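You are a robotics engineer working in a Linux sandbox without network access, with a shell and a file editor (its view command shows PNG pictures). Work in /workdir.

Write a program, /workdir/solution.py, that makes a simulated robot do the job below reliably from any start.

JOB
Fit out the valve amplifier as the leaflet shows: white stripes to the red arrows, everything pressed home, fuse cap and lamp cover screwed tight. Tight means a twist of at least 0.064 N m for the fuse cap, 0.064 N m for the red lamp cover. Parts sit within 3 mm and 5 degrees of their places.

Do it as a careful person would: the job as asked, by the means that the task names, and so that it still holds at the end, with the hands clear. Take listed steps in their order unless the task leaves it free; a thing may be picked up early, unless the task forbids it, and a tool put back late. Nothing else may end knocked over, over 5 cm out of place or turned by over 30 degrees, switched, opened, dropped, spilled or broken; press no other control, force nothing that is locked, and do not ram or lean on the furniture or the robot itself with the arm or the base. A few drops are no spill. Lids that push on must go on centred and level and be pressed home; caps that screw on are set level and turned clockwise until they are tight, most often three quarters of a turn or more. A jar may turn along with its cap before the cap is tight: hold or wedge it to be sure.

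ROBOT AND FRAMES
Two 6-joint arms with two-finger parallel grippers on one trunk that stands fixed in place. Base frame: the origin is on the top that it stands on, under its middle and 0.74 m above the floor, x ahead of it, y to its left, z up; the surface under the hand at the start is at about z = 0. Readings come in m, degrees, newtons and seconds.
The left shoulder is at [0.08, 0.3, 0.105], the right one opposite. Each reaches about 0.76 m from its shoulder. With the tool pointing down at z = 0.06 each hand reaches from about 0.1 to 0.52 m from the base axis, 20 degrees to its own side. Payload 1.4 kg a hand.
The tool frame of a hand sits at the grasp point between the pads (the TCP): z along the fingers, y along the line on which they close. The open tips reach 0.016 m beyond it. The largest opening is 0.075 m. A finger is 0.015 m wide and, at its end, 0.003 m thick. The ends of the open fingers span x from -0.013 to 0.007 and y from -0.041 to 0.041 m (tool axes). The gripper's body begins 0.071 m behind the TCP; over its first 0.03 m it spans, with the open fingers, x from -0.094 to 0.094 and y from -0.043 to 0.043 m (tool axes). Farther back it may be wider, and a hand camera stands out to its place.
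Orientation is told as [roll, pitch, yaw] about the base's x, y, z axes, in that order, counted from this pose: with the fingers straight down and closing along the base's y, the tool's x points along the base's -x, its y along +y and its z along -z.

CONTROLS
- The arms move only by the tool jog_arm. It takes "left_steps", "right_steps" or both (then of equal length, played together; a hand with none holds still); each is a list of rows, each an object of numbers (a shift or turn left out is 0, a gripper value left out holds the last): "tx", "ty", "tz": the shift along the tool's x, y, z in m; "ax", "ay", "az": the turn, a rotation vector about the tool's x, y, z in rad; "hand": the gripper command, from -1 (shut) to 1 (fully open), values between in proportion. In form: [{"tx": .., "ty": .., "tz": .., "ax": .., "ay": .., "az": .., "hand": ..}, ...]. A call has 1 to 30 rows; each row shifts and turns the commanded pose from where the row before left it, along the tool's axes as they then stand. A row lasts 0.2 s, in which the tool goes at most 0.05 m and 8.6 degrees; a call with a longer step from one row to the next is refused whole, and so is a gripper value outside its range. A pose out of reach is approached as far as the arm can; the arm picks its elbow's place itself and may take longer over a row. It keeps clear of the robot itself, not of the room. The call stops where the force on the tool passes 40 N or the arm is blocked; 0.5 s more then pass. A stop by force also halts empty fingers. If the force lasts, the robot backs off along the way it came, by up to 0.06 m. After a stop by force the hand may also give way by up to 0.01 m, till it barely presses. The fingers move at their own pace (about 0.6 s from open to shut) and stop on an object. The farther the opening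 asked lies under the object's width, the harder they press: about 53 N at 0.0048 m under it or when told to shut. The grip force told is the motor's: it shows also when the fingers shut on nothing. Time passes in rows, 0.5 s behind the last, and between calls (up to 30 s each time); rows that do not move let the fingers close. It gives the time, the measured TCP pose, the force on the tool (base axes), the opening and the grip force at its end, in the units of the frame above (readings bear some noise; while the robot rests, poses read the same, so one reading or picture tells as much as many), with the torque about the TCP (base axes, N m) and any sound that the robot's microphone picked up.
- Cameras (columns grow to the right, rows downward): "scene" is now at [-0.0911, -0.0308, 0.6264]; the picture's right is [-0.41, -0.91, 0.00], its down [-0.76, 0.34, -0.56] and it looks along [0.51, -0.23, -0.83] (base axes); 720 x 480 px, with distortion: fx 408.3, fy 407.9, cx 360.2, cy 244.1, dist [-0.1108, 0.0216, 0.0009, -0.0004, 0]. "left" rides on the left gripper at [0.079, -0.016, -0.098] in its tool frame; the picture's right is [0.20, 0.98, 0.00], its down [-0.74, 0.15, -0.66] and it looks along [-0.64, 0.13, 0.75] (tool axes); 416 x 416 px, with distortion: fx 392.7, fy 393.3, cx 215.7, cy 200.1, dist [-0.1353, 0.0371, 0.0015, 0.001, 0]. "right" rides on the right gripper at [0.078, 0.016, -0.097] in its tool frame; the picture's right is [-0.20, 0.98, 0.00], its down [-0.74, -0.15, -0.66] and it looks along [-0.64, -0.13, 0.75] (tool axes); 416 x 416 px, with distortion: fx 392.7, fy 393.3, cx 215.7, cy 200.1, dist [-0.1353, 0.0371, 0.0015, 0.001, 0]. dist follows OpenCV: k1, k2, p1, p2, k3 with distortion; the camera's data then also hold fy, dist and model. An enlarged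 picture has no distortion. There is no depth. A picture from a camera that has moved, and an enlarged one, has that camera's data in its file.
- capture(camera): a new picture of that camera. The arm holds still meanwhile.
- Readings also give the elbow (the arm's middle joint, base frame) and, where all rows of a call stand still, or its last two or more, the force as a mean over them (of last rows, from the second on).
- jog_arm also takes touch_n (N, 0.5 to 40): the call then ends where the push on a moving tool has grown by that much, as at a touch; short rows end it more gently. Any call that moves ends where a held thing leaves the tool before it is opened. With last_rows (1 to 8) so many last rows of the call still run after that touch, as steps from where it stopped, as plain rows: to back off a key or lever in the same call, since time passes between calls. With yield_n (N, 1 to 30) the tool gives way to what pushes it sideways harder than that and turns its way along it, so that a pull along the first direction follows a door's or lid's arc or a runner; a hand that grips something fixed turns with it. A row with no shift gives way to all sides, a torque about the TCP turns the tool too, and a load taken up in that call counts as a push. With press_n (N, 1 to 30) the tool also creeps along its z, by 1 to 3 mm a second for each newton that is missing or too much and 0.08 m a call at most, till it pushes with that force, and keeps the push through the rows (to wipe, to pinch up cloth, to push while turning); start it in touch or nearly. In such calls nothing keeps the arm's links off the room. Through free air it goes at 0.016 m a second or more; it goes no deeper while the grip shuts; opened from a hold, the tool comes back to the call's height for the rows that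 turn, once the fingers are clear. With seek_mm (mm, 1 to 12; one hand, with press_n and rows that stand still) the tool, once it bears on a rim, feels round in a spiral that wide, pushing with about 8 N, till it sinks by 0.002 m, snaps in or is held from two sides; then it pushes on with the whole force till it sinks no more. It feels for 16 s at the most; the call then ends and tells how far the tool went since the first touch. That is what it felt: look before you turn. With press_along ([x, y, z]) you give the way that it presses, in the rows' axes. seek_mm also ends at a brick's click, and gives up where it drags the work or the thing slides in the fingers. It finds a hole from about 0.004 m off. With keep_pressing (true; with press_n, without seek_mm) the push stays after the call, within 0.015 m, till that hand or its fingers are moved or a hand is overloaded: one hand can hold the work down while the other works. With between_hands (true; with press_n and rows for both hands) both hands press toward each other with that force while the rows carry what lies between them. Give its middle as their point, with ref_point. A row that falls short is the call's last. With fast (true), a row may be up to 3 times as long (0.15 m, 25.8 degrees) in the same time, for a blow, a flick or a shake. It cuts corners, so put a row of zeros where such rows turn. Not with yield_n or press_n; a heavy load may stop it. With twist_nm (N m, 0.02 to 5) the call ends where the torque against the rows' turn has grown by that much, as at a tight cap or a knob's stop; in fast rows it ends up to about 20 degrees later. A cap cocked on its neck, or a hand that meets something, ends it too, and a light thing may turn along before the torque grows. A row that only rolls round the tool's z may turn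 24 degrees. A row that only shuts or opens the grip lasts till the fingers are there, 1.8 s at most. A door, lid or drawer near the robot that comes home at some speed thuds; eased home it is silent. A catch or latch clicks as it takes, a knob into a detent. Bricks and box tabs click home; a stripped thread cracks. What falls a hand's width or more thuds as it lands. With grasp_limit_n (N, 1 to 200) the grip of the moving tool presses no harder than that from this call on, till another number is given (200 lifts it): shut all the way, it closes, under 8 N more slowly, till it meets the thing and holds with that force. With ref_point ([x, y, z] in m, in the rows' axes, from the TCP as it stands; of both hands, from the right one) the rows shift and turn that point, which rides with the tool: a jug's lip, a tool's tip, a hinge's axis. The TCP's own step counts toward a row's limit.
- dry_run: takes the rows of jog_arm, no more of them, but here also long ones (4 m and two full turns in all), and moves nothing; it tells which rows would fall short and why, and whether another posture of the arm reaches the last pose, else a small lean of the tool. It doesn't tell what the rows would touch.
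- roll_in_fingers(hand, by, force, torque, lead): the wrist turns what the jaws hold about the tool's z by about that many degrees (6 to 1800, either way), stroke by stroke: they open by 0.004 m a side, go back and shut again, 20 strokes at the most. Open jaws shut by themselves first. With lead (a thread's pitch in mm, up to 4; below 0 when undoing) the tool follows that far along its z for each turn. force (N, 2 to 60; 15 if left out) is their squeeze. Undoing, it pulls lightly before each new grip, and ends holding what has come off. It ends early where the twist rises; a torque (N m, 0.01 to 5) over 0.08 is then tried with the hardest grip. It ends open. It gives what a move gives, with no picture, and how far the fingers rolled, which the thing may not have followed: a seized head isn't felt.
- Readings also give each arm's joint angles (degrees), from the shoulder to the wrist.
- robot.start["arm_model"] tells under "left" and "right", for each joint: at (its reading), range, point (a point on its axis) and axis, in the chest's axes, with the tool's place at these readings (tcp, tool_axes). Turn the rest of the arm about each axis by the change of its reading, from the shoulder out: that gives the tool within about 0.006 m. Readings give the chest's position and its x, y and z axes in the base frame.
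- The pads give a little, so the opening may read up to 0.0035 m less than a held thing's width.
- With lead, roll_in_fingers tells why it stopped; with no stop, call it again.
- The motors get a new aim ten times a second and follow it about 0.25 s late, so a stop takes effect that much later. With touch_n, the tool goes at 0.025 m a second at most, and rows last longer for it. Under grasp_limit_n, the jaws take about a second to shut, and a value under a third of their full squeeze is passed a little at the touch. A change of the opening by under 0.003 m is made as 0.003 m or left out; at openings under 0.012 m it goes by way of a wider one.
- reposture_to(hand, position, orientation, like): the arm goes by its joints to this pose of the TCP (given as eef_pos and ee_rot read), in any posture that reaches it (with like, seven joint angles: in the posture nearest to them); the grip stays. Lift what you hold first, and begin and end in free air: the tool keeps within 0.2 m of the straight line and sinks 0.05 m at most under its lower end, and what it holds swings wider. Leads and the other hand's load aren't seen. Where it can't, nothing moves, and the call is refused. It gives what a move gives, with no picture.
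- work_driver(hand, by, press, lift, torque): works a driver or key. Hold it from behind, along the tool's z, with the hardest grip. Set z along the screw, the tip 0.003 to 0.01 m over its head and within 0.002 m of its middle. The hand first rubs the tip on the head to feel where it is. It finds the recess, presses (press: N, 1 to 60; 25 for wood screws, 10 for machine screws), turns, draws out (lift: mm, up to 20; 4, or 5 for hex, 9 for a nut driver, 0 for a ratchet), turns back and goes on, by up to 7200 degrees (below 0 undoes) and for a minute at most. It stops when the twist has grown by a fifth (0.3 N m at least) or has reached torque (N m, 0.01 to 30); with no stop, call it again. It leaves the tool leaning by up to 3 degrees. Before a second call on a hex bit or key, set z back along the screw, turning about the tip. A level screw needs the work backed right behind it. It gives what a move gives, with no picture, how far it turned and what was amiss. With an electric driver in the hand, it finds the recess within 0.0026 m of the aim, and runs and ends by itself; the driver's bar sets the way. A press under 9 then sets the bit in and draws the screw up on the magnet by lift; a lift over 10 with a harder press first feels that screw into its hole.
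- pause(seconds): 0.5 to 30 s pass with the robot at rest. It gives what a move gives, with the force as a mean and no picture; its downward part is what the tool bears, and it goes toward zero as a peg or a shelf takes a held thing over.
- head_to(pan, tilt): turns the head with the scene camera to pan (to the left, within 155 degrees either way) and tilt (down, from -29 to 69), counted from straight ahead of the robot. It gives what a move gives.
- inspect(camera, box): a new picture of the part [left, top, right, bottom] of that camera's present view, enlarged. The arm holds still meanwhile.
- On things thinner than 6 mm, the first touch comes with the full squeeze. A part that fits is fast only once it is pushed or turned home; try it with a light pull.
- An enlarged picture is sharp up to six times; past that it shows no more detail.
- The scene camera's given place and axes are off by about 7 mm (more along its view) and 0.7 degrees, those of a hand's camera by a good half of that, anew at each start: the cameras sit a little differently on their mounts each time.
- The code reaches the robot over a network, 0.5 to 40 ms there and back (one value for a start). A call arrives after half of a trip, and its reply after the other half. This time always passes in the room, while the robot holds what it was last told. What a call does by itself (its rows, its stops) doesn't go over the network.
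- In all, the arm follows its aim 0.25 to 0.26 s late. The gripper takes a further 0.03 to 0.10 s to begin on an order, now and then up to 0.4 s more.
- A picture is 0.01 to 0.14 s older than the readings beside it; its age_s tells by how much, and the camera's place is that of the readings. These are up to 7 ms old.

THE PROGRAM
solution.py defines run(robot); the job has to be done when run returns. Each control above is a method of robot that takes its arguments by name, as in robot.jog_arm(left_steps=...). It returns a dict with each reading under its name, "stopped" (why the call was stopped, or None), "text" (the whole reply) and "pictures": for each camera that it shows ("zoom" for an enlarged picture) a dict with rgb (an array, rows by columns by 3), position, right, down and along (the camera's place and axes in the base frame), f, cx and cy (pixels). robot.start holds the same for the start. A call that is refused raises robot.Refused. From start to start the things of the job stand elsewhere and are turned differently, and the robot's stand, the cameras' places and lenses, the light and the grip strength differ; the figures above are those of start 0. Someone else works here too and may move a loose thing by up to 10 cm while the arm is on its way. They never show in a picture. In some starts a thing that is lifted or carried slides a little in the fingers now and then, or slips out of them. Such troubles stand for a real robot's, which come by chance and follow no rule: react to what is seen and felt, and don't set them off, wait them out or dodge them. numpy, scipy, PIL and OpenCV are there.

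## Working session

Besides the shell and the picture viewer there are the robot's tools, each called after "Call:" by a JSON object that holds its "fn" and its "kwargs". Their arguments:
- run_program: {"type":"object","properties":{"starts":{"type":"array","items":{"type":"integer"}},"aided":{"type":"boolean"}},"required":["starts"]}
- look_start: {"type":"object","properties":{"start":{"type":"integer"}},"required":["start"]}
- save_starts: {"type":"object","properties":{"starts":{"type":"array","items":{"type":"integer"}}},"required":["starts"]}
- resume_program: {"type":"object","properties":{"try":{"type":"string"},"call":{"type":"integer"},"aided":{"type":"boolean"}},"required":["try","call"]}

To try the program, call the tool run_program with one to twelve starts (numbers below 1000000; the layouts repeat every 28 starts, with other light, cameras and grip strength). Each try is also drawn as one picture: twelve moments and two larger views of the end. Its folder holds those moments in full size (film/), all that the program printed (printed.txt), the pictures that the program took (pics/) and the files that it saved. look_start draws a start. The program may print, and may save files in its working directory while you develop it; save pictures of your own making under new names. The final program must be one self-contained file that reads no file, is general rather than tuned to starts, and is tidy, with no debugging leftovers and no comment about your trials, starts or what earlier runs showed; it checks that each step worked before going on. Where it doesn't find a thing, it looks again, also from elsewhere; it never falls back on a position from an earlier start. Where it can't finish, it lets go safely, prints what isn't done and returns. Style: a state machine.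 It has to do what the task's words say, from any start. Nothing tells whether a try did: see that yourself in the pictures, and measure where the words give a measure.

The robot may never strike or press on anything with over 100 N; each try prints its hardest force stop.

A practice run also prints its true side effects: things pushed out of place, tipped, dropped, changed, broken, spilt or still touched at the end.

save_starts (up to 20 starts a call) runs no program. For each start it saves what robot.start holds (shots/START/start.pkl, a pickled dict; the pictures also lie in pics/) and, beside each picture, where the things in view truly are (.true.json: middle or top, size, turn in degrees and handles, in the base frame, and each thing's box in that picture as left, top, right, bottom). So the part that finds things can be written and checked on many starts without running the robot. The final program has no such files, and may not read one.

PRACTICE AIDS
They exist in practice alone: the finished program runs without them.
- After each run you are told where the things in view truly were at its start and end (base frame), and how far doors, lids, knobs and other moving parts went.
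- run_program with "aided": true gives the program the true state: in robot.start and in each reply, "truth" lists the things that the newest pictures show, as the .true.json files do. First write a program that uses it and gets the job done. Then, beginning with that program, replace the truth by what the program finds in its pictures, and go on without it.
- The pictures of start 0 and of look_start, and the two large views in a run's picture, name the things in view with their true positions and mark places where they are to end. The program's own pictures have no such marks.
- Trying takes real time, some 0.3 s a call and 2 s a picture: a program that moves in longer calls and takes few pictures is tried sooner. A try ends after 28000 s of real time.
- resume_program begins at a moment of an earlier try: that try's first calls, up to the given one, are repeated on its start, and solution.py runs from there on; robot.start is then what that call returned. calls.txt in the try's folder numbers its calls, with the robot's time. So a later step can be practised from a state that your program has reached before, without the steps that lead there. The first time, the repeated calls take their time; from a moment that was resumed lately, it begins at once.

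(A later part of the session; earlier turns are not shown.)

```bash
cd /workdir && cat src/50_parts.py
```

```text
# ----------------------------------------------------------------------------
# The parts and the bench
# ----------------------------------------------------------------------------

@dataclass(eq=False)
class Kind:
    """A sort of part, round about its z, with the foot at z = 0. The tables are in mm.

    body:     (height, radius) along its outside
    look:     (height, radius, colour) along the surface that shows, each colour for the stretch up to there
    mark:     colour and height of the patch by which it is spotted
    holds:    the heights at which it can be pinched
    stripe:   the heights between which its white stripe lies
    """

    name: str
    count: int
    body: list
    look: list
    mark: tuple
    holds: tuple
    stripe: tuple = None

    def __post_init__(self):
        self.heights, self.radii = np.array(self.body).T * MM
        self.length, self.radius = self.heights[-1], self.radii.max()
        self.least = 0.42 if self.stripe else 0.55

    def radius_at(self, height):
        return np.interp(height, self.heights, self.radii)


def valve(name, count, colour, base_top, glass, plates, holds):
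    """A valve: pins, a striped base, and clear glass with grey plates and a silvered dome inside."""
    low, high, radius = plates
    top = glass[-1][0]
    look = [(2, 0, None), (2, 9.8, None), (14, 9.8, "grey" if colour == "black" else None), (14, 14, colour), (base_top, 14, colour),
            (base_top, 5, None), (low, 5, None), (low, radius, "grey"), (high, radius, "grey"), (high, 5, "grey"), (top - 9, 5, None),
            (top - 9, 10, None), (top - 4, 8, "grey"), (top - 2, 0, "grey"), (base_top, 14, None)]
    look += [(height, width - 0.4, "glass") for height, width in glass]
    return Kind(name, count, [(0, 10), (13.9, 10), (14, 14.2), (base_top, 14.2)] + glass, look, (colour, 24), holds,
                (17, base_top - 2))


TALL = valve("tall valve", 2, "black", 33, [(37, 16), (90, 16), (97, 12), (100, 5)], (43, 81, 10.5), (52, 66, 80))
RECTIFIER = valve("rectifier valve", 1, "red", 36, [(78, 19), (96, 13), (106, 12.5), (112, 5)], (47, 92, 9.5), (26, 76, 103))
SHORT = valve("short valve", 3, "brown", 33, [(35, 13.6), (67, 13.6), (73, 10), (76, 4)], (43, 58, 9.5), (25, 46, 58))
CAPACITOR = Kind("blue capacitor", 2, [(0, 10), (13.9, 10), (14, 14.2), (27.9, 14.2), (28, 17), (80, 17), (82, 15)],
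                 [(2, 0, None), (2, 9.8, None), (14, 9.8, None), (14, 14.2, "black"), (28, 14.2, "black"), (28, 16, "blue"),
                  (29, 17, "blue"), (80, 17, "blue"), (82, 15, "blue"), (82, 13.5, "blue"), (82, 0, "metal")], ("blue", 55),
                 (42, 56, 70), (16, 26))
SHIELD = Kind("valve shield", 3, [(0, 17.5), (68, 17.2), (70, 15.5)],
              [(68, 0, None), (68, 16.3, "grey"), (0, 16.5, "inside"), (0, 17.5, "steel"), (68, 17.2, "steel"), (70, 15.5, "steel"),
               (70, 7.5, "steel"), (70, 0, "inside")], ("pale", 35), (22, 40, 56))
KNOB = Kind("cream knob", 4, [(0, 11.5), (2.9, 11.5), (3, 9.6), (17, 8.3)],
            [(9, 0, None), (9, 3, None), (0, 3, None), (0, 11.5, "cream"), (3, 11.5, "cream"), (3, 9.6, "cream"),
             (16, 8.4, "cream"), (17, 7.6, "cream"), (17, 0, "cream")], ("cream", 10), (10,))
COVER = Kind("red lamp cover", 1, [(0, 10), (10, 10), (14, 8.3), (19, 7.8), (23, 5.3), (25, 1)],
             [(20, 0, None), (20, 7, "dark"), (0, 7, "dark"), (0, 9.8, "red"), (10, 9.6, "red"), (14, 8.2, "red"),
              (19, 7.7, "red"), (22, 6.2, "red"), (24, 3.8, "red"), (25, 0, "red")], ("red", 12), (7,))
CAP = Kind("fuse cap", 1, [(0, 10), (18, 10)],
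           [(15, 0, None), (15, 7, "black"), (0, 7, "black"), (0, 9.7, "black"), (16, 9.5, "black"), (18, 8, "black"), (18, 0, "black")],
           ("black", 9), (10,))
BULB = Kind("pilot bulb", 1, [(0, 4.3), (12, 4.3), (22, 4.6), (26, 2)],
            [(0, 0, None), (0, 4.3, "brass"), (12, 4.3, "brass"), (14, 4.6, "cream"), (22, 4.6, "cream"), (24.8, 3.2, "cream"),
             (26, 0, "cream")], ("cream", 20), (19,))
FUSE = Kind("white fuse", 1, [(0, 3), (32, 3)],
            [(0, 0, None), (0, 3.1, "grey"), (6, 3.1, "grey"), (6, 2.9, None), (26, 2.9, "pale"), (26, 3.1, None), (32, 3.1, "grey"),
             (32, 0, "grey")], ("pale", 22), (27,))
KINDS = [CAPACITOR, SHORT, RECTIFIER, COVER, KNOB, SHIELD, BULB, TALL, CAP, FUSE]

FUSE_IN_STAND = Kind("fuse in its stand", 1, [(0, 9), (12, 9), (12.1, 3), (32, 3)],
                     [(0, 9, None), (12, 9, "dark"), (12, 4, "dark"), (12, 2.9, None), (26, 2.9, "pale"), (26, 3.1, None),
                      (32, 3.1, "grey"), (32, 0, "grey")], None, ())
FUSE_POST = Kind("fuse holder", 1, [(0, 9.5), (24, 6.6)],
                 [(0, 9.5, None), (17.5, 9.5, "black"), (17.5, 6.6, "black"), (23, 6.6, None), (24, 6.2, "steel"), (24, 3.5, "steel"),
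                  (24, 0, "black")], None, ())
LAMP_POST = Kind("lamp holder", 1, [(0, 9.5), (12, 6.5)],
                 [(0, 9.5, None), (6, 9.5, "steel"), (6, 6.5, "steel"), (12, 6.5, "steel"), (12, 0, "steel")], None, ())
SOCKET = Kind("valve socket", 8, [(0, 15.8), (3.5, 15.8)], [], None, ())
SHAFT = Kind("knob shaft", 4, [(0, 5.5), (13, 3)], [], None, ())

STRIPE_ANGLES = np.arange(180) * 2 * DEG


def resting_frame(foot, axis):
    """A frame for a part that has just been found: the raised stripe of a lying valve is mostly to one side."""
    return along_axis(axis, foot, (-1, 0, 0) if abs(axis[2]) > 0.8 else np.cross(UP, axis))


@dataclass(eq=False)
class Part:
    """A part; the x of its frame points to where its stripe is or most likely is."""

    kind: Kind
    frame: np.ndarray
    quality: float = 0.0
    fitted: bool = False
    oriented: bool = False
    examined: bool = False
    handled: bool = False
    safe: bool = False
    setbacks: int = 0
    stripe_seen: bool = False
    no_stripe: np.ndarray = field(default_factory=lambda: np.zeros(len(STRIPE_ANGLES), bool))

    def point(self, height):
        return self.frame[:3, 3] + np.multiply.outer(height, self.frame[:3, 2])

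    @property
    def middle(self):
        return self.point(self.kind.length / 2)

    @property
    def stands(self):
        return abs(self.frame[2, 2]) > 0.8

    def move_to(self, foot, axis):
        """Takes a new pose and keeps the spin, unless the part is turned end for end."""
        if axis @ self.frame[:3, 2] > 0:
            self.frame = along_axis(axis, foot, self.frame[:3, 0])
        else:
            self.frame, self.stripe_seen, self.no_stripe = resting_frame(foot, axis), False, np.zeros_like(self.no_stripe)

    @property
    def sure(self):
        return self.handled or self.quality > self.kind.least

    @property
    def in_rack(self):
        return bool(self.kind.stripe) and self.stands and abs(self.frame[2, 3] - RACK_FOOT) < 0.006

    @property
    def in_stand(self):
        return self.kind is FUSE and self.stands and abs(self.frame[2, 3] - TRAY_TOP) < 0.003

    def corners(self):
        return np.concatenate([solid.corners() for solid in self.solids()])

    def solids(self):
        kind = self.kind
        if kind.stripe:
            return [cylinder(self.frame, 0.0142, 0.002, 0.04), cylinder(self.frame, kind.radius, 0.028, kind.length)]
        return [cylinder(self.frame, kind.radius, 0, kind.length)]

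    def spheres(self):
        """Spheres (x, y, z, radius) that fill the part, in its own frame."""
        kind, spheres = self.kind, []
        ball = min(kind.radius / 2, 0.006)
        for height in np.linspace(ball, kind.length - ball, 2 + int(kind.length / 0.022)):
            out = max(kind.radius_at(height) - ball, 0)
            spheres += [(out * x, out * y, height, ball) for x, y, _ in circle(6)]
        return np.array(spheres)


FUSE_HOLDER, LAMP_HOLDER = (-0.0637, -0.086), (-0.0637, -0.148)
RACK_HALF, RACK_TOP, RACK_FOOT = (0.124, 0.062), 0.022, 0.008
RACK_HOLES = [(x, y) for x in (-0.093, -0.031, 0.031, 0.093) for y in (-0.031, 0.031)]
TRAY_HALF, TRAY_TOP = (0.124, 0.07), 0.008
FUSE_STANDS, STAND_TOP = [(-0.092, 0.04), (-0.092, -0.006)], 0.02
LEAFLET_LEAN, LEAFLET_HEIGHT, LEAFLET_HALF = 30 * DEG, 0.305, 0.21
MAT = (-0.405, -0.5), (0.375, 0.55)


def on_mat(chassis, points, border=0.0):
    flat = apply(inverse(chassis), points)[..., :2]
    return np.all((flat > np.add(MAT[0], border)) & (flat < np.subtract(MAT[1], border)), -1)


class Bench:
    """The chassis, what stands round it, and the parts that are known."""

    def __init__(self, chassis):
        self.chassis, self.parts = chassis, []
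        self.rack, self.tray = chassis @ flat_pose(0.02, 0.288, 0), chassis @ flat_pose(0.02, -0.3, 0)
        self.leaflet = chassis @ flat_pose(0.18, -0.002, 0)

    def move_chassis(self, chassis):
        """Takes a better pose of the chassis, and with it of what is so far only known by it."""
        change, self.chassis = chassis @ inverse(self.chassis), chassis
        self.rack, self.tray, self.leaflet = change @ self.rack, change @ self.tray, change @ self.leaflet

    def fixtures(self):
        """What both hides things and stands in the way."""
        chassis = self.chassis
        sheet = self.leaflet @ pose(axis_turn(1, LEAFLET_LEAN))
        return trunk_solids() + [
            box(chassis, (-0.091, -0.192, -0.1), (0.099, 0.188, DECK_Z)),
            box(chassis, (0.042, -0.181, 0), (0.087, -0.093, 0.124)), box(chassis, (0.042, 0.131, 0), (0.091, 0.184, 0.105)),
            cylinder(chassis, 0.0095, 0, 0.075, FUSE_HOLDER), cylinder(chassis, 0.0066, 0, 0.081, FUSE_HOLDER),
            cylinder(chassis, 0.0095, 0, 0.0625, LAMP_HOLDER), cylinder(chassis, 0.0066, 0, 0.069, LAMP_HOLDER),
            box(self.rack, (-RACK_HALF[0], -RACK_HALF[1], -0.1), (*RACK_HALF, RACK_TOP)),
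            box(self.tray, (-TRAY_HALF[0], -TRAY_HALF[1], -0.1), (*TRAY_HALF, TRAY_TOP)),
            box(sheet, (0, -LEAFLET_HALF, 0), (0.004, LEAFLET_HALF, LEAFLET_HEIGHT)),
            cylinder(chassis, 0.095, -0.1, 0.03, (0.095, 0.505))]

    def obstacles(self, without=()):
        chassis = self.chassis
        room = [box(chassis, (-1, MAT[0][1] - 0.2, 0), (1, MAT[0][1] - 0.005, 1.5)), box(chassis, (MAT[1][0], -1, 0), (0.6, 1.5, 1.5)),
                box(self.leaflet, (0.06, -LEAFLET_HALF, 0), (0.2, LEAFLET_HALF, 0.1)),
                box(chassis, (0.1, 0.68, 0), (0.4, 1.2, 0.28)), cylinder(chassis, 0.06, 0, 0.075, (0.095, 0.505))]
        room += [cylinder(chassis, 0.003, 0, 0.069, shaft) for shaft in SHAFTS]
        room += [cylinder(self.tray, 0.009, 0, STAND_TOP, stand) for stand in FUSE_STANDS]
        return self.fixtures() + room + [solid for part in self.parts if part not in without for solid in part.solids()]

    def missing(self, kind):
        return kind.count - sum(part.kind is kind and part.sure for part in self.parts)

    def loose(self, kind=None):
        return [part for part in self.parts if not part.fitted and kind in (None, part.kind)]

    def ground(self, sight, pixels):
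        """Where the rays of these pixels meet the rack, the tray or the mat."""
        places = sight.picture.on_level(pixels, 0.001)
        for frame, half, top in ((self.tray, TRAY_HALF, TRAY_TOP), (self.rack, RACK_HALF, RACK_TOP)):
            above = sight.picture.on_level(pixels, top + 0.001)
            inside = [np.all(abs(apply(inverse(frame), points)[:, :2]) < np.add(half, 0.002), 1) for points in (above, places)]
            places = np.where(np.any(inside, 0)[:, None], above, places)
        return places

    def ground_cells(self):
        """Points just above all the open ground."""
        cells = apply(self.chassis, level_grid(*np.transpose(MAT), 0.008, 0.015).reshape(-1, 3))
        cells[:, 2] += np.where(self.on_rack(cells), RACK_TOP, TRAY_TOP * (self.off_tray(cells) == 0))
        return cells[(gaps(self.fixtures(), cells[:, None], 0.005, floor=False) > 0) & (self.chance_of_parts(cells) > 0)]

    def chance_of_parts(self, points):
        """How likely a part is to be at these places: within an arm's reach, and hardly behind the leaflet."""
        reach = np.min([np.linalg.norm(points - arm_root(side), axis=1) for side in SIDES], 0)
        x, y, _ = apply(inverse(self.leaflet), points).T
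        chance = (reach < 0.72) * on_mat(self.chassis, points, 0.015) * np.interp(points[:, 0], (0.03, 0.12), (0.0, 1.0))
        return chance * np.where((x > 0) & (abs(y) < LEAFLET_HALF), 0.1, 1.0)

    def off_tray(self, points):
        """How far points lie beside the tray."""
        return np.linalg.norm(np.maximum(abs(apply(inverse(self.tray), points)[..., :2]) - TRAY_HALF, 0), axis=-1)

    def on_rack(self, points):
        return np.all(abs(apply(inverse(self.rack), points)[..., :2]) < RACK_HALF, -1)

    def hole_near(self, point):
        """The bottom of the rack's nearest hole."""
        holes = apply(self.rack, np.insert(RACK_HOLES, 2, RACK_FOOT, axis=1))
        return holes[np.argmin(np.linalg.norm(holes - point, axis=1))]

    def stood(self, kind, place, upright=True):
        """The foot and axis of a part that stands at that place."""
        if self.on_rack(place):
            ground = RACK_FOOT if kind.stripe else RACK_TOP
        else:
            ground = TRAY_TOP if self.off_tray(place) == 0 else 0.0
        return np.array([*place[:2], ground if upright else ground + kind.length]), UP if upright else -UP

    def rested(self, kind, middle, axis):
        """The foot and axis with which a part rests that is about so."""
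        return self.stood(kind, middle, axis[2] > 0) if abs(axis[2]) > 0.8 else self.laid(kind, middle, heading(axis))

    def laid(self, kind, middles, headings):
        """Feet and axes of a part that has come to lie at these places, on the mat, the tray or both."""
        level = np.stack([np.cos(headings), np.sin(headings), 0 * headings], -1)
        along = np.union1d(kind.heights, np.linspace(0, kind.length, 9)) - kind.length / 2
        radii = kind.radius_at(along + kind.length / 2)
        beside = self.off_tray(middles[..., None, :] + along[:, None] * level[..., None, :])
        least = np.maximum(radii, np.where(beside < radii, TRAY_TOP + np.sqrt(np.maximum(radii ** 2 - beside ** 2, 0)), 0))
        rises = np.arange(-12, 12.1, 1.0) * DEG
        middle_z = (least[..., None, :] - rises[:, None] * along).max(-1)
        rise = rises[np.argmin(middle_z + 1e-4 * abs(rises), -1)]
        axes = unit(level + rise[..., None] * UP)
        return middles * (1, 1, 0) + middle_z.min(-1)[..., None] * UP - axes * kind.length / 2, axes


@dataclass(eq=False)
class Seat:
    """A place on the chassis, in the leaflet's step.

    A part's foot meets it at the rim, finds its way in from as far off as the play, and is home at the level,
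    under that push (N). The camera sees both best when the foot is as high as the view over the rim.
    """

    step: int
    kind: Kind
    place: tuple
    level: float
    rim: float
    play: float
    push: float
    view: float = 0.012
    holder: Kind = None
    done: bool = False
    setbacks: int = 0

    @property
    def lift(self):
        return self.rim - self.level + self.view

    def frame(self, chassis):
        return chassis @ flat_pose(*self.place, np.pi, self.level)


def leaflet_seats():
    sockets = [(2, TALL, BACK_SOCKETS[0]), (2, TALL, BACK_SOCKETS[1]), (2, RECTIFIER, BACK_SOCKETS[2])]
    sockets += [(3, CAPACITOR, place) for place in FRONT_SOCKETS[3:]] + [(4, SHORT, place) for place in FRONT_SOCKETS[:3]]
    seats = [Seat(step, kind, place, 0.045, SOCKET_Z, 0.002, 26, holder=SOCKET) for step, kind, place in sockets]
    seats += [Seat(5, SHIELD, place, 0.057, 0.045 + SHORT.length, 0.002, 20) for place in FRONT_SOCKETS[:3]]
    seats += [Seat(6, FUSE, FUSE_HOLDER, 0.063, 0.081, 0.0005, 5, 0.018, FUSE_POST),
              Seat(6, BULB, LAMP_HOLDER, 0.057, 0.069, 0.0007, 5, 0.022, LAMP_POST),
              Seat(7, CAP, FUSE_HOLDER, 0.078, 0.09, 0.0007, 4, 0.018, FUSE_POST),
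              Seat(7, COVER, LAMP_HOLDER, 0.066, 0.083, 0.0007, 4, 0.018, LAMP_POST)]
    return seats + [Seat(8, KNOB, place, 0.059, 0.0685, 0.001, 20, holder=SHAFT) for place in SHAFTS]
```

```bash
cd /workdir && cat src/70_plan.py
```

```text
# ----------------------------------------------------------------------------
# Planning how a part gets to its seat, by way of rests where it is gripped anew
# ----------------------------------------------------------------------------

PARK = np.array([0, -45, 100, 20, 90, 0]) * DEG
SPINS = 24
SPIN_STEP = 2 * np.pi / SPINS
LEANS = np.array([0] + [sign * lean for lean in (8, 16, 24, 32, 40, 45, 50, 55, 60, 68, 79, 90, 105, 120) for sign in (1, -1)]) * DEG
FINGER_ROOM, LEAST_GAP, LEAST_MARGIN, HOVER = 0.005, 0.003, 3 * DEG, 0.035
HOPELESS = 20.0
DECK_RESTS = [(-0.066, -0.045), (0.03, 0.155), (0.0, -0.168)]


@functools.cache
def grasps_of(kind):
    """The ways to hold a part: for each the side, the opening and the tool's pose in the part's frame.

    The fingers close across the axis. With no lean they point down along it; the hand's camera is on the x side.
    """
    bite = float(np.clip(kind.radius - 0.006, 0.002, 0.006))
    heights, solids, grasps = np.linspace(0, kind.length, 100), Part(kind, pose()).solids(), []
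    for height, lean in itertools.product(np.array(kind.holds) * MM, LEANS):
        tool = pose(axis_turn(1, lean) @ np.diag([1, -1, -1]), (0, 0, height)) @ pose(place=(0, 0, bite - TIP_Z))
        x, _, z = apply(inverse(tool), heights[:, None] * UP).T
        radius = kind.radius_at(heights[(z < TIP_Z) & (z > -0.04) & (x < FINGER_EDGE_X) & (x > finger_back(z))]).max()
        for side in SIDES:
            palm = hand_spheres(side, 0)
            palm = palm[palm[:, 2] < -0.06]
            if radius < kind.radius_at(height) + 0.0012 and gaps(solids, apply(tool, palm[:, :3]), palm[:, 3], floor=False) > 0.006:
                grasps.append((side, 2 * (kind.radius + FINGER_ROOM), tool))
    return grasps


def margins(calibration, side, joints):
    return joint_margin(joints - calibration.joint_errors(side, np.zeros(6)))


def empty_hand(side, opening, solids):
    """A router for the open hand while the other arm is parked."""
    return Router(side, solids + arm_solids(other_side(side), PARK), hand_spheres(side, opening))


def room_for(calibration, router, tools):
    """The gap round the arm at tool poses; -1 where it does not reach."""
    joints = joints_for(router.side, tools)
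    good = margins(calibration, router.side, joints) > LEAST_MARGIN / 2
    room = np.full(good.shape, -1.0)
    room[good] = router.gaps(joints[good])
    return room


def way_off(calibration, router, tool, length):
    """The shift by which the tool best gets clear from a pose, and the least gap on that way."""
    back, inward = -tool[:3, 2], unit((arm_root(router.side) - tool[:3, 3]) * (1, 1, 0))
    ways = length * unit(np.array([back, back + 0.5 * UP, back + 2 * UP, UP, UP + 0.5 * inward, back + UP + inward, back + 0.5 * inward]))
    shares = np.array([0.15, 0.4, 0.7, 1.0])
    room = room_for(calibration, router, shifted(tool, ways[:, None] * shares[:, None]))
    best = np.argmax(np.minimum(room, 0.002 + 0.01 * shares).sum(1) + 3 * np.minimum(room.min(1), 0.003) - 0.0002 * np.arange(len(ways)))
    return ways[best], room[best].min()


def way_from(calibration, bench, part, side, opening, tool):
    """The same for the open hand, so far that it is well clear of the part."""
    router, hand = empty_hand(side, opening, bench.obstacles([part]) + part.solids()), hand_spheres(side, opening)
    for length in (HOVER, 0.05, 0.065, 0.08):
        way, room = way_off(calibration, router, tool, length)
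        if room < -0.5 or gaps(part.solids(), apply(shifted(tool, way), hand[:, :3]), hand[:, 3], floor=False) > 0.009:
            break
    return way, room


@dataclass(eq=False)
class Rest:
    """A pose in which a part may be, but for its spin, and how far it has to be lifted from there."""

    frame: np.ndarray
    lift: float = 0.02
    cost: float = 0.0
    hole: bool = False


@dataclass
class Pick:
    """How a part is taken: the open hand comes to the tool pose from that pose shifted by the way."""

    cost: float
    side: str
    opening: float
    tool: np.ndarray
    way: np.ndarray


def rest_of(part):
    """The rest in which a part is, and its spin there."""
    if part.stands:
        return Rest(part.frame, 0.02 + 0.012 * (part.in_rack or part.in_stand)), 0
    frame = along_axis(part.frame[:3, 2], part.frame[:3, 3])
    return Rest(frame), round(heading((inverse(frame) @ part.frame)[:3, 0]) / SPIN_STEP)


def free_rests(bench, part, solids):
    """Places where a part can be put down: lying on the mat, standing on something flat, or in the rack."""
    kind, spots = part.kind, level_grid((0.1, 0.56), (-0.8, 0.7), 0.0, 0.025).reshape(-1, 3)
    spots = spots[on_mat(bench.chassis, spots, 0.08)]
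    room = np.min([gaps(solids, spots[:, None] + height * UP, 0.0, floor=False) for height in (0.003, 0.03)], 0)
    reach = np.min([abs(np.linalg.norm(spots - arm_root(side) * (1, 1, 0), axis=1) - 0.3) for side in SIDES], 0)
    merit, rests = np.where((room > min(kind.length / 2 + 0.012, FAR - 0.001)) & (reach < 0.2), room - 0.1 * reach, -np.inf), []
    for _ in range(14):
        spot = spots[np.argmax(merit)]
        if np.isinf(merit.max()):
            break
        merit[np.linalg.norm(spots - spot, axis=1) < 0.08] = -np.inf
        feet, axes = bench.laid(kind, np.tile(spot, (12, 1)), heading(circle(12)))
        rests += [Rest(along_axis(axis, foot), cost=0.2) for foot, axis in zip(feet, axes)]
        if kind.radius > 0.004 and not kind.stripe:
            rests.append(Rest(pose(place=spot), cost=0.1))
    if kind.stripe:
        raised = [Rest(bench.rack @ flat_pose(*hole, 0, RACK_FOOT), 0.032, 0.3, hole=True) for hole in RACK_HOLES]
    else:
        raised = [Rest(bench.chassis @ flat_pose(*place, 0, DECK_Z), cost=0.3) for place in DECK_RESTS if 0.006 < kind.radius < 0.012]
    clear = gaps(solids, np.reshape([rest.frame[:3, 3] + 0.04 * UP for rest in raised], (-1, 1, 3)), kind.radius, floor=False) > 0.004
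    return rests + list(itertools.compress(raised, clear))


def crowding(gap):
    return 0.8 * np.clip(1.3 - gap / 0.01, 0, 1) ** 2 + 0.15 * np.clip(1 - gap / 0.03, 0, 1)


class Reaches:
    """All the ways in which an arm can hold a part at some rests; the fields are arrays of equal length."""

    def __init__(self, calibration, solids, rests, grasps, slant=0.15):
        frames, lifts = np.reshape([rest.frame for rest in rests], (-1, 4, 4)), np.array([rest.lift for rest in rests])
        holds = spun(np.arange(SPINS) * SPIN_STEP)[:, None] @ np.array([tool for _, _, tool in grasps])
        upward = np.einsum("ri,sgij->rsgj", frames[:, 2, :3], holds[..., :3, 1:3])
        level = (upward[..., 1] < -0.45) & (abs(upward[..., 0]) < slant)
        rows = []
        for side, opening in sorted({grasp[:2] for grasp in grasps}):
            rest, spin, grasp = np.nonzero(level & [grasp[:2] == (side, opening) for grasp in grasps])
            tools = frames[rest] @ holds[spin, grasp]
            joints, above = (joints_for(side, shifted(tools, share * lifts[rest, None] * UP)) for share in (0, 1))
            margin = np.minimum(margins(calibration, side, joints), margins(calibration, side, above))
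            good, router = np.flatnonzero(margin > LEAST_MARGIN), empty_hand(side, opening, solids)
            for batch in np.array_split(good, 1 + len(good) // 400):
                gap = router.gaps(joints[batch])
                cost = crowding(gap) + 0.2 * np.clip(1 - margin[batch] / (15 * DEG), 0, 1) + 0.25 * (1 + tools[batch, 2, 2])
                cost += abs(tools[batch, 2, 1])
                rows.append(np.column_stack([rest[batch], spin[batch], grasp[batch], cost, joints[batch]])[gap > LEAST_GAP])
        table = np.concatenate(rows)
        self.rest, self.spin, self.grasp = table[:, :3].T.astype(int)
        self.cost, self.joints = table[:, 3], table[:, 4:]

    def least(self, rows, count, values):
        """For each row and spin, the least of these ways' costs added to a table's values at the opposite spin."""
        best = np.full((count, SPINS), np.inf)
        np.minimum.at(best, rows, self.cost[:, None] + np.take_along_axis(values, (self.spin[:, None] - np.arange(SPINS)) % SPINS, 1))
        return best


def detour(posture, joints):
    """The cost of getting from where the arm is; it makes a new plan keep to the last one."""
    return 0.3 * np.tanh(sweep(posture, joints) / 8)


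class TightSpot:
    """The search for some hold on a part that is too far away or too close to other things for the plain ones.

    A hold is given by the tool's three angles, the height on the part, how far the fingertips pass
    its axis, where across the pads that lies, and how much the way in is steeper than the tool.
    """

    def __init__(self, calibration, solids, part, side, posture):
        self.calibration, self.part, self.side, self.posture = calibration, part, side, posture
        kind, self.router = part.kind, empty_hand(side, 0.0, solids)
        self.low = np.array([-75 * DEG, -60 * DEG, -np.pi, 0.018 if kind.stripe else 0.003, 0.0015, -0.01, 0.0])
        self.high = np.array([75 * DEG, 60 * DEG, np.pi, kind.length - 0.004, 0.008, 0.004, 1.5])
        heights = np.union1d(kind.heights, np.linspace(0, kind.length, 9))[:, None, None]
        self.skin = apply(part.frame, (heights * UP + kind.radius_at(heights) * circle(12)).reshape(-1, 3))
        self.shut = hand_spheres(side, 0.0)
        self.parting = hand_spheres(side, 1.0) - self.shut

    def holds(self, values):
        """Tool poses, openings and ways in."""
        pitch, slant, roll, height, bite, across, steeper = np.clip(values, self.low, self.high).T
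        turn = axis_turn(2, heading(self.part.middle - arm_root(self.side))) @ axis_turn(1, pitch) @ axis_turn(0, slant)
        pad = np.column_stack([np.maximum(across, finger_back(TIP_Z - bite) + 0.003), 0 * bite, TIP_Z - bite])
        tools = pose(turn @ axis_turn(2, roll) @ TOOL_DOWN, self.part.point(height)) @ pose(place=-pad)
        x, y, z = np.moveaxis(apply(inverse(tools), self.skin), -1, 0)
        between = (z < TIP_Z + 0.006) & (x < FINGER_EDGE_X + 0.006) & (x > finger_back(z) - 0.006)
        half = np.maximum(np.where(between, abs(y), 0).max(1), self.part.kind.radius_at(height))
        return tools, 2 * (half + 0.0035), HOVER * unit(steeper[:, None] * UP - tools[:, :3, 2])

    def rate(self, values):
        """How good holds are, and their least gaps."""
        tools, openings, ways = self.holds(values)
        skew = np.arcsin(np.minimum(abs(tools[:, :3, 1] @ self.part.frame[:3, 2]), 1))
        path = joints_for(self.side, shifted(tools, np.array([0, 0.5, 1])[:, None, None] * ways))
        good = (margins(self.calibration, self.side, path).min(0) > LEAST_MARGIN) & (openings < FULL_OPENING)
        good &= (skew < 25 * DEG) | (self.part.kind.length < 0.03)
        palm, room = self.shut[self.shut[:, 2] < -0.06], np.full(len(values), -1.0)
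        if good.any():
            self.router.on_tool = self.shut + self.parting * openings[good, None, None]
            room[good] = np.min([self.router.gaps(joints[good]) for joints in path]
                                + [gaps(self.part.solids(), apply(tools[good], palm[:, :3]), palm[:, 3], floor=False)], 0)
        merit = np.minimum(room, 0.007) + 0.8 * np.clip(values[:, 4], 0, 0.005) - 0.007 * np.minimum(skew, 100 * DEG - skew)
        return merit - 0.01 * np.nan_to_num(detour(self.posture, path[2])) - 0.002 * abs(tools[:, 2, 1]), room

    def best(self):
        values = np.random.default_rng(0).uniform(self.low, self.high, (6000, len(self.low)))
        merits, found = self.rate(values)[0], []
        spread = (self.high - self.low) * (0.06, 0.06, 0.025, 0.15, 0.2, 0.2, 0.2)
        while len(found) < 5 and merits.max() > -0.5:
            seed = values[np.argmax(merits)]
            merits[np.linalg.norm(values[:, :3] - seed[:3], axis=1) < 0.5] = -1
            found.append(seed + climb(lambda offsets, _: self.rate(seed + offsets)[0], spread, 8, 64))
        if not found:
            return None
        merits, room = self.rate(np.array(found))
        best = np.argmax(merits)
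        tool, opening, way = (entry[best] for entry in self.holds(np.array(found)))
        return Pick(HOPELESS / 2 - 100 * merits[best], self.side, opening, tool, way) if room[best] > 0.0005 else None


class Plan:
    """What it costs to bring a part to one of some seats, from each rest and each grasp, at each spin of its stripe.

    Rests keep clear of the later solids, which are those of the parts still to be seated.
    """

    def __init__(self, calibration, bench, part, seats, later):
        self.calibration, self.bench, self.part, self.seats, self.later = calibration, bench, part, seats, later
        kind, solids = part.kind, bench.obstacles([part]) + later
        self.grasps = grasps_of(kind)
        self.rests = free_rests(bench, part, solids)
        between = Reaches(calibration, solids, self.rests, self.grasps)
        self.to_seat = np.full((len(self.grasps), SPINS), np.inf)
        ways = self.seat_ways(self.grasps)
        np.minimum.at(self.to_seat, (ways.grasp, ways.spin), ways.cost)
        if not kind.stripe:
            self.to_seat[:] = self.to_seat.min(1, keepdims=True)
        self.by_rest = np.full(self.to_seat.shape, np.inf)
        for _ in range(4):
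            onward = between.least(between.rest, len(self.rests), np.minimum(self.to_seat, self.by_rest)[between.grasp])
            self.from_rest = np.minimum(onward, HOPELESS) + np.array([1 + rest.cost for rest in self.rests])[:, None]
            self.by_rest = between.least(between.grasp, len(self.grasps), self.from_rest[between.rest])

    def seat_ways(self, grasps):
        kind = self.part.kind
        rests = [Rest(seat.frame(self.bench.chassis), seat.lift) for seat in self.seats]
        ways = Reaches(self.calibration, self.bench.obstacles([self.part]), rests, grasps)
        lean = np.array([np.arctan2(-tool[0, 2], -tool[2, 2]) for _, _, tool in grasps])[ways.grasp]
        ways.cost += (1.5 if kind.length > 0.05 else 4.0) * (abs(lean - 12 * DEG) / (45 * DEG)) ** 2
        foot = apply(inverse(np.array([tool @ self.calibration.mount(side) for side, _, tool in grasps])), [(0, 0, -self.seats[0].view)])[:, 0]
        ways.cost += 6 * np.maximum(-foot[:, 1] / foot[:, 2] - 0.36, 0)[ways.grasp]
        if kind.stripe:
            turn = abs(wrap(ways.spin * SPIN_STEP))
            ways.cost += np.where((turn < 50 * DEG) & (lean > -20 * DEG), 0.3 * turn, np.inf)
        if kind in (CAP, COVER):
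            ways.cost += 0.4 * np.maximum(10 - np.bincount(ways.grasp)[ways.grasp], 0)
        return ways

    def pick(self, may_seat, postures):
        """How the part is best taken from where it is, or None; the postures are those that the arms have now."""
        rest, spin = rest_of(self.part)
        solids = self.bench.obstacles([self.part])
        ways = Reaches(self.calibration, solids, [rest], self.grasps, 0.3)
        onward = np.minimum(self.to_seat, self.by_rest) if may_seat else self.by_rest
        now = np.array([postures[side] for side, _, _ in self.grasps])[ways.grasp]
        costs = ways.cost + onward[ways.grasp, (ways.spin - spin) % SPINS] + detour(now, ways.joints)
        for index in np.argsort(costs)[:min(25, np.isfinite(costs).sum())]:
            side, opening, _ = self.grasps[ways.grasp[index]]
            tool = tool_pose(side, ways.joints[index])
            way, room = way_from(self.calibration, self.bench, self.part, side, opening, tool)
            if room > 0.002:
                return Pick(costs[index], side, opening, tool, way)
        picks = [TightSpot(self.calibration, solids, self.part, side, postures[side]).best() for side in SIDES]
        return min(filter(None, picks), key=lambda pick: pick.cost, default=None)

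    def puts(self, side, opening, grip, may_seat):
        """The seats and rests for a part that is held so, best first, each with the part's pose there."""
        spin = heading(inverse(grip)[:3, 1]) + np.pi / 2
        whole, choices = round(spin / SPIN_STEP), []
        if may_seat:
            turn = whole * SPIN_STEP if self.part.kind.stripe else spin
            ways = self.seat_ways([(side, opening, spun(-turn) @ inverse(grip))])
            costs = np.where((ways.spin == whole % SPINS) | (not self.part.kind.stripe), ways.cost, np.inf)
            choices += [(cost, self.seats[rest], self.seats[rest].frame(self.bench.chassis) @ spun(at * SPIN_STEP - turn))
                        for cost, rest, at in zip(costs, ways.rest, ways.spin)]
        solids = self.bench.obstacles([self.part])
        ways = Reaches(self.calibration, solids + self.later, self.rests, [(side, opening, spun(-spin) @ inverse(grip))], 0.5)
        costs = ways.cost + self.from_rest[ways.rest, (ways.spin - whole) % SPINS]
        choices += [(cost, self.rests[rest], self.rests[rest].frame @ spun(at * SPIN_STEP - spin))
                    for cost, rest, at in zip(costs, ways.rest, ways.spin)]
        router = empty_hand(side, opening, solids)
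        for cost, place, frame in sorted((choice for choice in choices if np.isfinite(choice[0])), key=lambda choice: choice[0]):
            column = shifted(frame @ inverse(grip), np.linspace(0, place.lift, 5)[:, None] * UP)
            if room_for(self.calibration, router, column).min() > 0.001:
                yield place, frame
```

```bash
cd /workdir && cat src/80_eyes.py
```

```text
# ----------------------------------------------------------------------------
# Moving the arms about, and looking
# ----------------------------------------------------------------------------

class Arms:
    """Moves one arm at a time among all that is known, with the other one parked."""

    def __init__(self, rig, bench):
        self.rig, self.bench = rig, bench
        self.side, self.held, self.grip = "right", None, None
        self.unexplored = [box(bench.chassis, (-0.2, -0.6, -0.1), (0.5, 0.6, 0.11))]

    def router(self, side, opening):
        on_tool, other = hand_spheres(side, opening), other_side(side)
        if self.held and side == self.side:
            spheres = self.held.spheres()
            on_tool = np.vstack([on_tool, np.column_stack([apply(self.grip, spheres[:, :3]), spheres[:, 3]])])
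        return Router(side, self.bench.obstacles([self.held]) + self.unexplored + arm_solids(other, self.rig.joints(other)), on_tool)

    def move(self, side, goal, opening=None):
        router = self.router(side, min(self.rig.width(side), opening or FULL_OPENING))
        self.rig.jog(side, router.rows(router.route(self.rig.joints(side), goal)), opening, fast=True)

    def park(self, side):
        if sweep(self.rig.joints(side), PARK) > 1:
            self.move(side, PARK)

    def park_both(self):
        for side in (self.side, other_side(self.side)):
            self.park(side)

    def can_reach(self, goal):
        try:
            self.router(self.side, self.rig.width(self.side)).route(self.rig.joints(self.side), goal)
        except Trouble:
            return False
        return True

    def travel(self, side, goal, opening=None):
        self.park(other_side(side))
        self.side = side
        self.move(side, goal, opening)

    def postures(self):
        return {side: self.rig.joints(side) for side in SIDES}

    def follow(self):
        """Brings the held part's pose up to date; returns the tool's."""
        tool = self.rig.tool(self.side)
        self.held.frame = tool @ self.grip
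        return tool

    def views(self, side, point, distances):
        """Postures in which the hand's camera looks at a point from clear air, and its poses there."""
        swing, slope, roll, distance = (grid.ravel() for grid in np.meshgrid(
            heading(circle(18)), np.array([5, 20, 35, 48]) * DEG, heading(circle(18)), distances))
        turns = axis_turn(2, swing) @ axis_turn(1, slope) @ axis_turn(2, roll) @ TOOL_DOWN
        cameras = pose(turns, point + distance[:, None] * (0.12 * turns[..., 1] - turns[..., 2]))
        joints = joints_for(side, cameras @ inverse(self.rig.calibration.mount(side)))
        good = np.flatnonzero(joint_margin(joints) > 6 * DEG)
        good = good[empty_hand(side, FULL_OPENING, self.bench.obstacles() + self.unexplored).gaps(joints[good]) > 0.025]
        return joints[good], cameras[good]


class Eyes:
    """Keeps the bench and the calibration up to date from pictures."""

    def __init__(self, rig, bench, arms):
        self.rig, self.bench, self.arms = rig, bench, arms
        self.gains = {camera: np.ones(3) for camera in rig.lenses}
        self.unseen = np.zeros((0, 3))

    def screens(self, camera, without=(), fixtures=None):
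        rig, solids = self.rig, list(self.bench.fixtures() if fixtures is None else fixtures)
        solids += [solid for part in self.bench.parts if part.sure and part not in without for solid in part.solids()]
        solids += [solid for side in SIDES if side != camera for solid in arm_solids(side, rig.joints(side))]
        fingers = [corners for side in SIDES for corners in finger_corners(rig.tool(side), rig.width(side))]
        return Screens([solid.corners() for solid in solids] + fingers)

    def sight(self, picture, without=(), fixtures=None):
        screens = self.screens(picture.camera, without, fixtures)
        gains = white_balance(picture, self.bench.chassis, screens)
        if gains is not None:
            self.gains[picture.camera] = gains
        return Sight(picture, self.gains[picture.camera], screens)

    def register(self, picture, reach):
        """Takes in the marks of the chassis that a picture shows; returns how many."""
        return self.rig.calibration.take_in(picture, self.screens(picture.camera), reach)

    # Calibrating

    def calibrate(self):
        rig, bench = self.rig, self.bench
        rig.turn_head(bench.chassis[:3, 3])
        corners = apply(bench.chassis, [(x, y, DECK_Z) for x in (-0.09, 0.09) for y in (-0.17, 0.17)])
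        if not self.register(rig.look_closely("scene", corners), 0.025):
            raise Trouble("the chassis does not show clearly")
        for side in SIDES:
            bench.move_chassis(rig.calibration.chassis)
            self.calibrate_arm(side)
        rig.calibration.fix_chassis()
        bench.move_chassis(rig.calibration.chassis)

    def calibrate_arm(self, side):
        """Looks at the chassis in postures that differ as much as they can."""
        rig, used, pictures, good = self.rig, [], [], 0
        for y in (0.1, -0.1, 0.05, -0.05, 0.0, 0.1, -0.1, 0.05, -0.05):
            joints, cameras = self.arms.views(side, apply(self.bench.chassis, (0, y + 0.03 * SIDES[side], DECK_Z)), (0.22, 0.28, 0.36))
            if len(joints) and good < 5:
                novelty = np.min([np.minimum(abs(joints - before)[:, 3:], 50 * DEG).sum(1) for before in used], 0) if used else 0
                best = np.argmin(8 * cameras[:, 2, 3] + 4 * cameras[:, 2, 2] + sweep(joints, rig.joints(side)) / 10 - novelty / (30 * DEG))
                used.append(joints[best])
                self.arms.travel(side, joints[best], FULL_OPENING)
                pictures.append(rig.look(side))
                good += self.register(pictures[-1], 0.025) > 0
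        self.arms.park(side)
        rig.calibration.take_in_fingertips(pictures + [rig.look(side)], rig.width(side))
        if good < 2:
            raise Trouble(f"the {side} hand's camera does not find the chassis")

    # Finding parts

    def survey(self):
        """Goes over the whole mat with the head's camera."""
        rig, bench, wide, tiles = self.rig, self.bench, [], []
        for y in np.arange(-0.39, 0.6, 0.225):
            wide.append(rig.turn_head(apply(bench.chassis, (0, y, 0))))
            for x in (-0.23, 0, 0.24):
                tile = rig.look_closely("scene", apply(bench.chassis, [(x + u, y + v, 0.02) for u in (-0.12, 0.12) for v in (-0.113, 0.113)]), 0.05)
                if tile:
                    self.register(tile, 0.012)
                    tiles.append(tile)
        rig.calibration.head_moved()
        for picture in wide + tiles:
            rig.calibration.locate(picture)
        sights = [self.sight(picture, fixtures=bench.fixtures()[:-4]) for picture in wide + tiles]
        bench.rack = fit_outline(sights, bench.rack, board_outline(RACK_HALF, RACK_TOP), "wood")
        bench.tray = fit_outline(sights, bench.tray, board_outline(TRAY_HALF, TRAY_TOP), "wood")
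        bench.leaflet = fit_outline(sights, bench.leaflet, leaflet_outline, "pale")
        sights, screens = sights[len(wide):], self.screens("scene")
        for sight in sights:
            sight.screens = screens
        bench.rack = max((fit_rack(sight, bench.rack, 0.008) for sight in sights), key=lambda fit: fit[1])[0]
        self.arms.unexplored, self.unseen = [], bench.ground_cells()
        self.take_stock(sights)

    def take_stock(self, sights):
        """Adds the missing parts that show to the bench, in the place of doubtful ones, and strikes off the ground that was seen."""
        bench = self.bench
        bench.parts = [part for part in bench.parts if part.sure or not any(sight.sees(part.middle) for sight in sights)]
        fuse = find_fuse(sights, bench) if bench.missing(FUSE) else None
        bench.parts += [fuse] if fuse else []
        for part in find_parts(sights, bench, [kind for kind in KINDS if bench.missing(kind)]):
            if not any(overlap(part, other) or overlap(other, part) for other in bench.parts):
                bench.parts.append(part)
        ranked = sorted(bench.parts, key=lambda part: -part.quality - part.fitted)
        bench.parts = [part for kind in KINDS for part in [part for part in ranked if part.kind is kind][:kind.count]]
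        for sight in sights:
            pixels = sight.picture.project(self.unseen)
            bare = (sight.share(pixels, COLOURS.index("ground")) > 0.6) | (sight.picture.camera != "scene")
            self.unseen = self.unseen[~(bare & sight.picture.holds(pixels, 25) & sight.sees(self.unseen))]

    def review(self, picture, chosen=None):
        """Measures the loose parts that a hand's picture shows whole, gives up those that are gone, and takes in new ones."""
        sight = self.sight(picture)
        for part in self.bench.loose():
            sight.screens = self.screens(picture.camera, [part])
            whole = sight.sees(part.corners() + 0.002 * UP).mean() > 0.8 and picture.scale_at(part.middle) < 0.0009
            if part is chosen or whole and not part.examined and not part.in_rack:
                met = refit(sight, self.bench, part)
                part.quality = met if part is chosen else max(met, part.quality)
                if met < DOUBTFUL * part.kind.least:
                    self.give_up(part)
        sight.screens = self.screens(picture.camera)
        self.take_stock([sight])

    def give_up(self, part):
        """Strikes a part off the bench and marks the ground round it to be searched."""
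        self.bench.parts.remove(part)
        cells = self.bench.ground_cells()
        far = np.linalg.norm(self.unseen - part.middle, axis=1) >= 0.13
        self.unseen = np.vstack([self.unseen[far], cells[np.linalg.norm(cells - part.middle, axis=1) < 0.13]])

    def search(self):
        """Looks with a hand's camera at the likeliest ground not yet seen; returns whether there was any."""
        rig, bench = self.rig, self.bench
        sure = [solid for part in bench.parts if part.sure for solid in part.solids()]
        while len(self.unseen):
            weights = bench.chance_of_parts(self.unseen) * (gaps(sure, self.unseen[:, None], 0.006, floor=False) > 0)
            for part in bench.parts:
                weights += (not part.sure) * 5 * (np.linalg.norm(self.unseen - part.middle, axis=1) < 0.025)
            apart = np.linalg.norm(self.unseen[:, None] - self.unseen, axis=-1)
            centre = np.argmax((apart < 0.07) @ weights)
            if weights[apart[centre] < 0.07].sum() < 2:
                break
            target, near, choices = self.unseen[centre], apart[centre] < 0.16, []
            screens = Screens([solid.corners() for solid in bench.fixtures() + sure])
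            for side in SIDES:
                joints, cameras = self.arms.views(side, target, (0.24, 0.32))
                effort = sweep(joints, rig.joints(side)) / 60 + 0.1 * (side != self.arms.side)
                for index in np.argsort(effort + cameras[:, 2, 2])[:120:2]:
                    pixels = rig.lenses[side].project(self.unseen[near], cameras[index])
                    shows = rig.lenses[side].holds(pixels, 30) & (pixels[:, 1] < 280) & ~screens.hide(cameras[index, :3, 3], self.unseen[near])
                    choices.append((weights[near] @ shows * np.exp(-effort[index]), side, joints[index]))
            gain, side, joints = max(choices, key=lambda choice: choice[0], default=(0, None, None))
            if gain > 1:
                self.arms.travel(side, joints, FULL_OPENING)
                picture = rig.look(side)
                self.register(picture, 0.008)
                self.review(picture)
                self.unseen = self.unseen[np.linalg.norm(self.unseen - target, axis=1) > 0.02]
                return True
            self.unseen = self.unseen[apart[centre] > 0.04]
        return False

    # Looking at one part

    def look_with_hand(self):
        picture = self.rig.look(self.arms.side)
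        self.register(picture, 0.008)
        return picture

    def examine(self, part):
        """Measures a part from a clear view of its side, and of its end if that tells which way round it is."""
        rig, choices = self.rig, []
        screens, slant = Screens([solid.corners() for solid in self.bench.obstacles([part])]), 0.6 if part.kind is SHIELD else 0.0
        for side in SIDES:
            joints, cameras = self.arms.views(side, part.middle, (0.2, 0.26))
            facing = unit(cameras[:, :3, 3] - part.middle) @ part.frame[:3, 2]
            costs = sweep(joints, rig.joints(side)) / 15 + (side != self.arms.side) + 4 * np.maximum(abs(abs(facing) - slant), 0.3 - slant / 3)
            for index in np.argsort(costs)[:60]:
                choices.append((costs[index] + 10 * screens.hide(cameras[index, :3, 3], part.corners() + 0.002 * UP).mean(), side, joints[index]))
        if not choices:
            raise Trouble(f"there is no good view of the {part.kind.name}")
        _, side, joints = sorted(choices, key=lambda choice: choice[0])[min(7 * part.setbacks, len(choices) - 1)]
        self.arms.travel(side, joints, FULL_OPENING)
        self.review(self.look_with_hand(), part)
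        if part not in self.bench.parts:
            raise Trouble(f"no {part.kind.name} shows where it was expected")
        part.examined = True

    def check(self, part):
        """Measures a part once more from just short of the hold on it."""
        bench, picture = self.bench, self.look_with_hand()
        sight = self.sight(picture, [part])
        if part.in_rack:
            bench.rack = fit_rack(sight, bench.rack, 0.008)[0]
        met = refit(sight, bench, part, 0.002)
        if met < DOUBTFUL * part.kind.least:
            part.examined = False
            raise Trouble(f"the {part.kind.name} does not show from above the hold")
        foot, axis = bench.rested(part.kind, part.middle, part.frame[:3, 2])
        if met > part.kind.least:
            part.frame = self.rig.calibration.take_in_level(picture, part.middle, foot[2] + axis[2] * part.kind.length / 2) @ part.frame

    def look_in_hand(self, target=None, level=None):
        """Measures how the part sits between the fingers, with its foot on the level if that is known.

        Returns the sight, which also takes in the target.
        """
        arms, rig, part = self.arms, self.rig, self.arms.held
        arms.follow()
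        picture = self.look_with_hand()
        tool = arms.follow()
        if part.kind.length < 0.05:
            picture = rig.look_closely(arms.side, np.vstack([part.corners()] + ([] if target is None else [target])), 0.008) or picture
        sight = self.sight(picture, [part])
        fit_held(sight, part, tool)
        if level is not None:
            ray = part.frame[:3, 3] - sight.eye
            part.frame = shifted(part.frame, ray * np.clip((level - part.frame[2, 3]) / ray[2], -0.015, 0.015))
        if part.kind.stripe:
            find_stripe(sight, part)
        arms.grip = inverse(tool) @ part.frame
        sight.screens = self.screens(arms.side, fixtures=[])
        return sight

    def find_holder(self, sight, kind, place):
        """Where the foot of a holder on the deck shows."""
        frame, met = fit_edges(sight, kind, pose(place=place), place, 0.0018 * np.eye(6)[:2])
        return frame[:3, 3] if met > DOUBTFUL * kind.least else place

    def confirm(self, part):
        """Makes sure that a part has stayed in its seat."""
        sight = self.sight(self.look_with_hand(), [part])
        moves = np.diag([0.0008, 0.0008, 0.002, 2 * DEG, 2 * DEG, 0])
        frame, met = fit_edges(sight, part.kind, part.frame, part.frame[:3, 3], moves)
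        return frame, met
```

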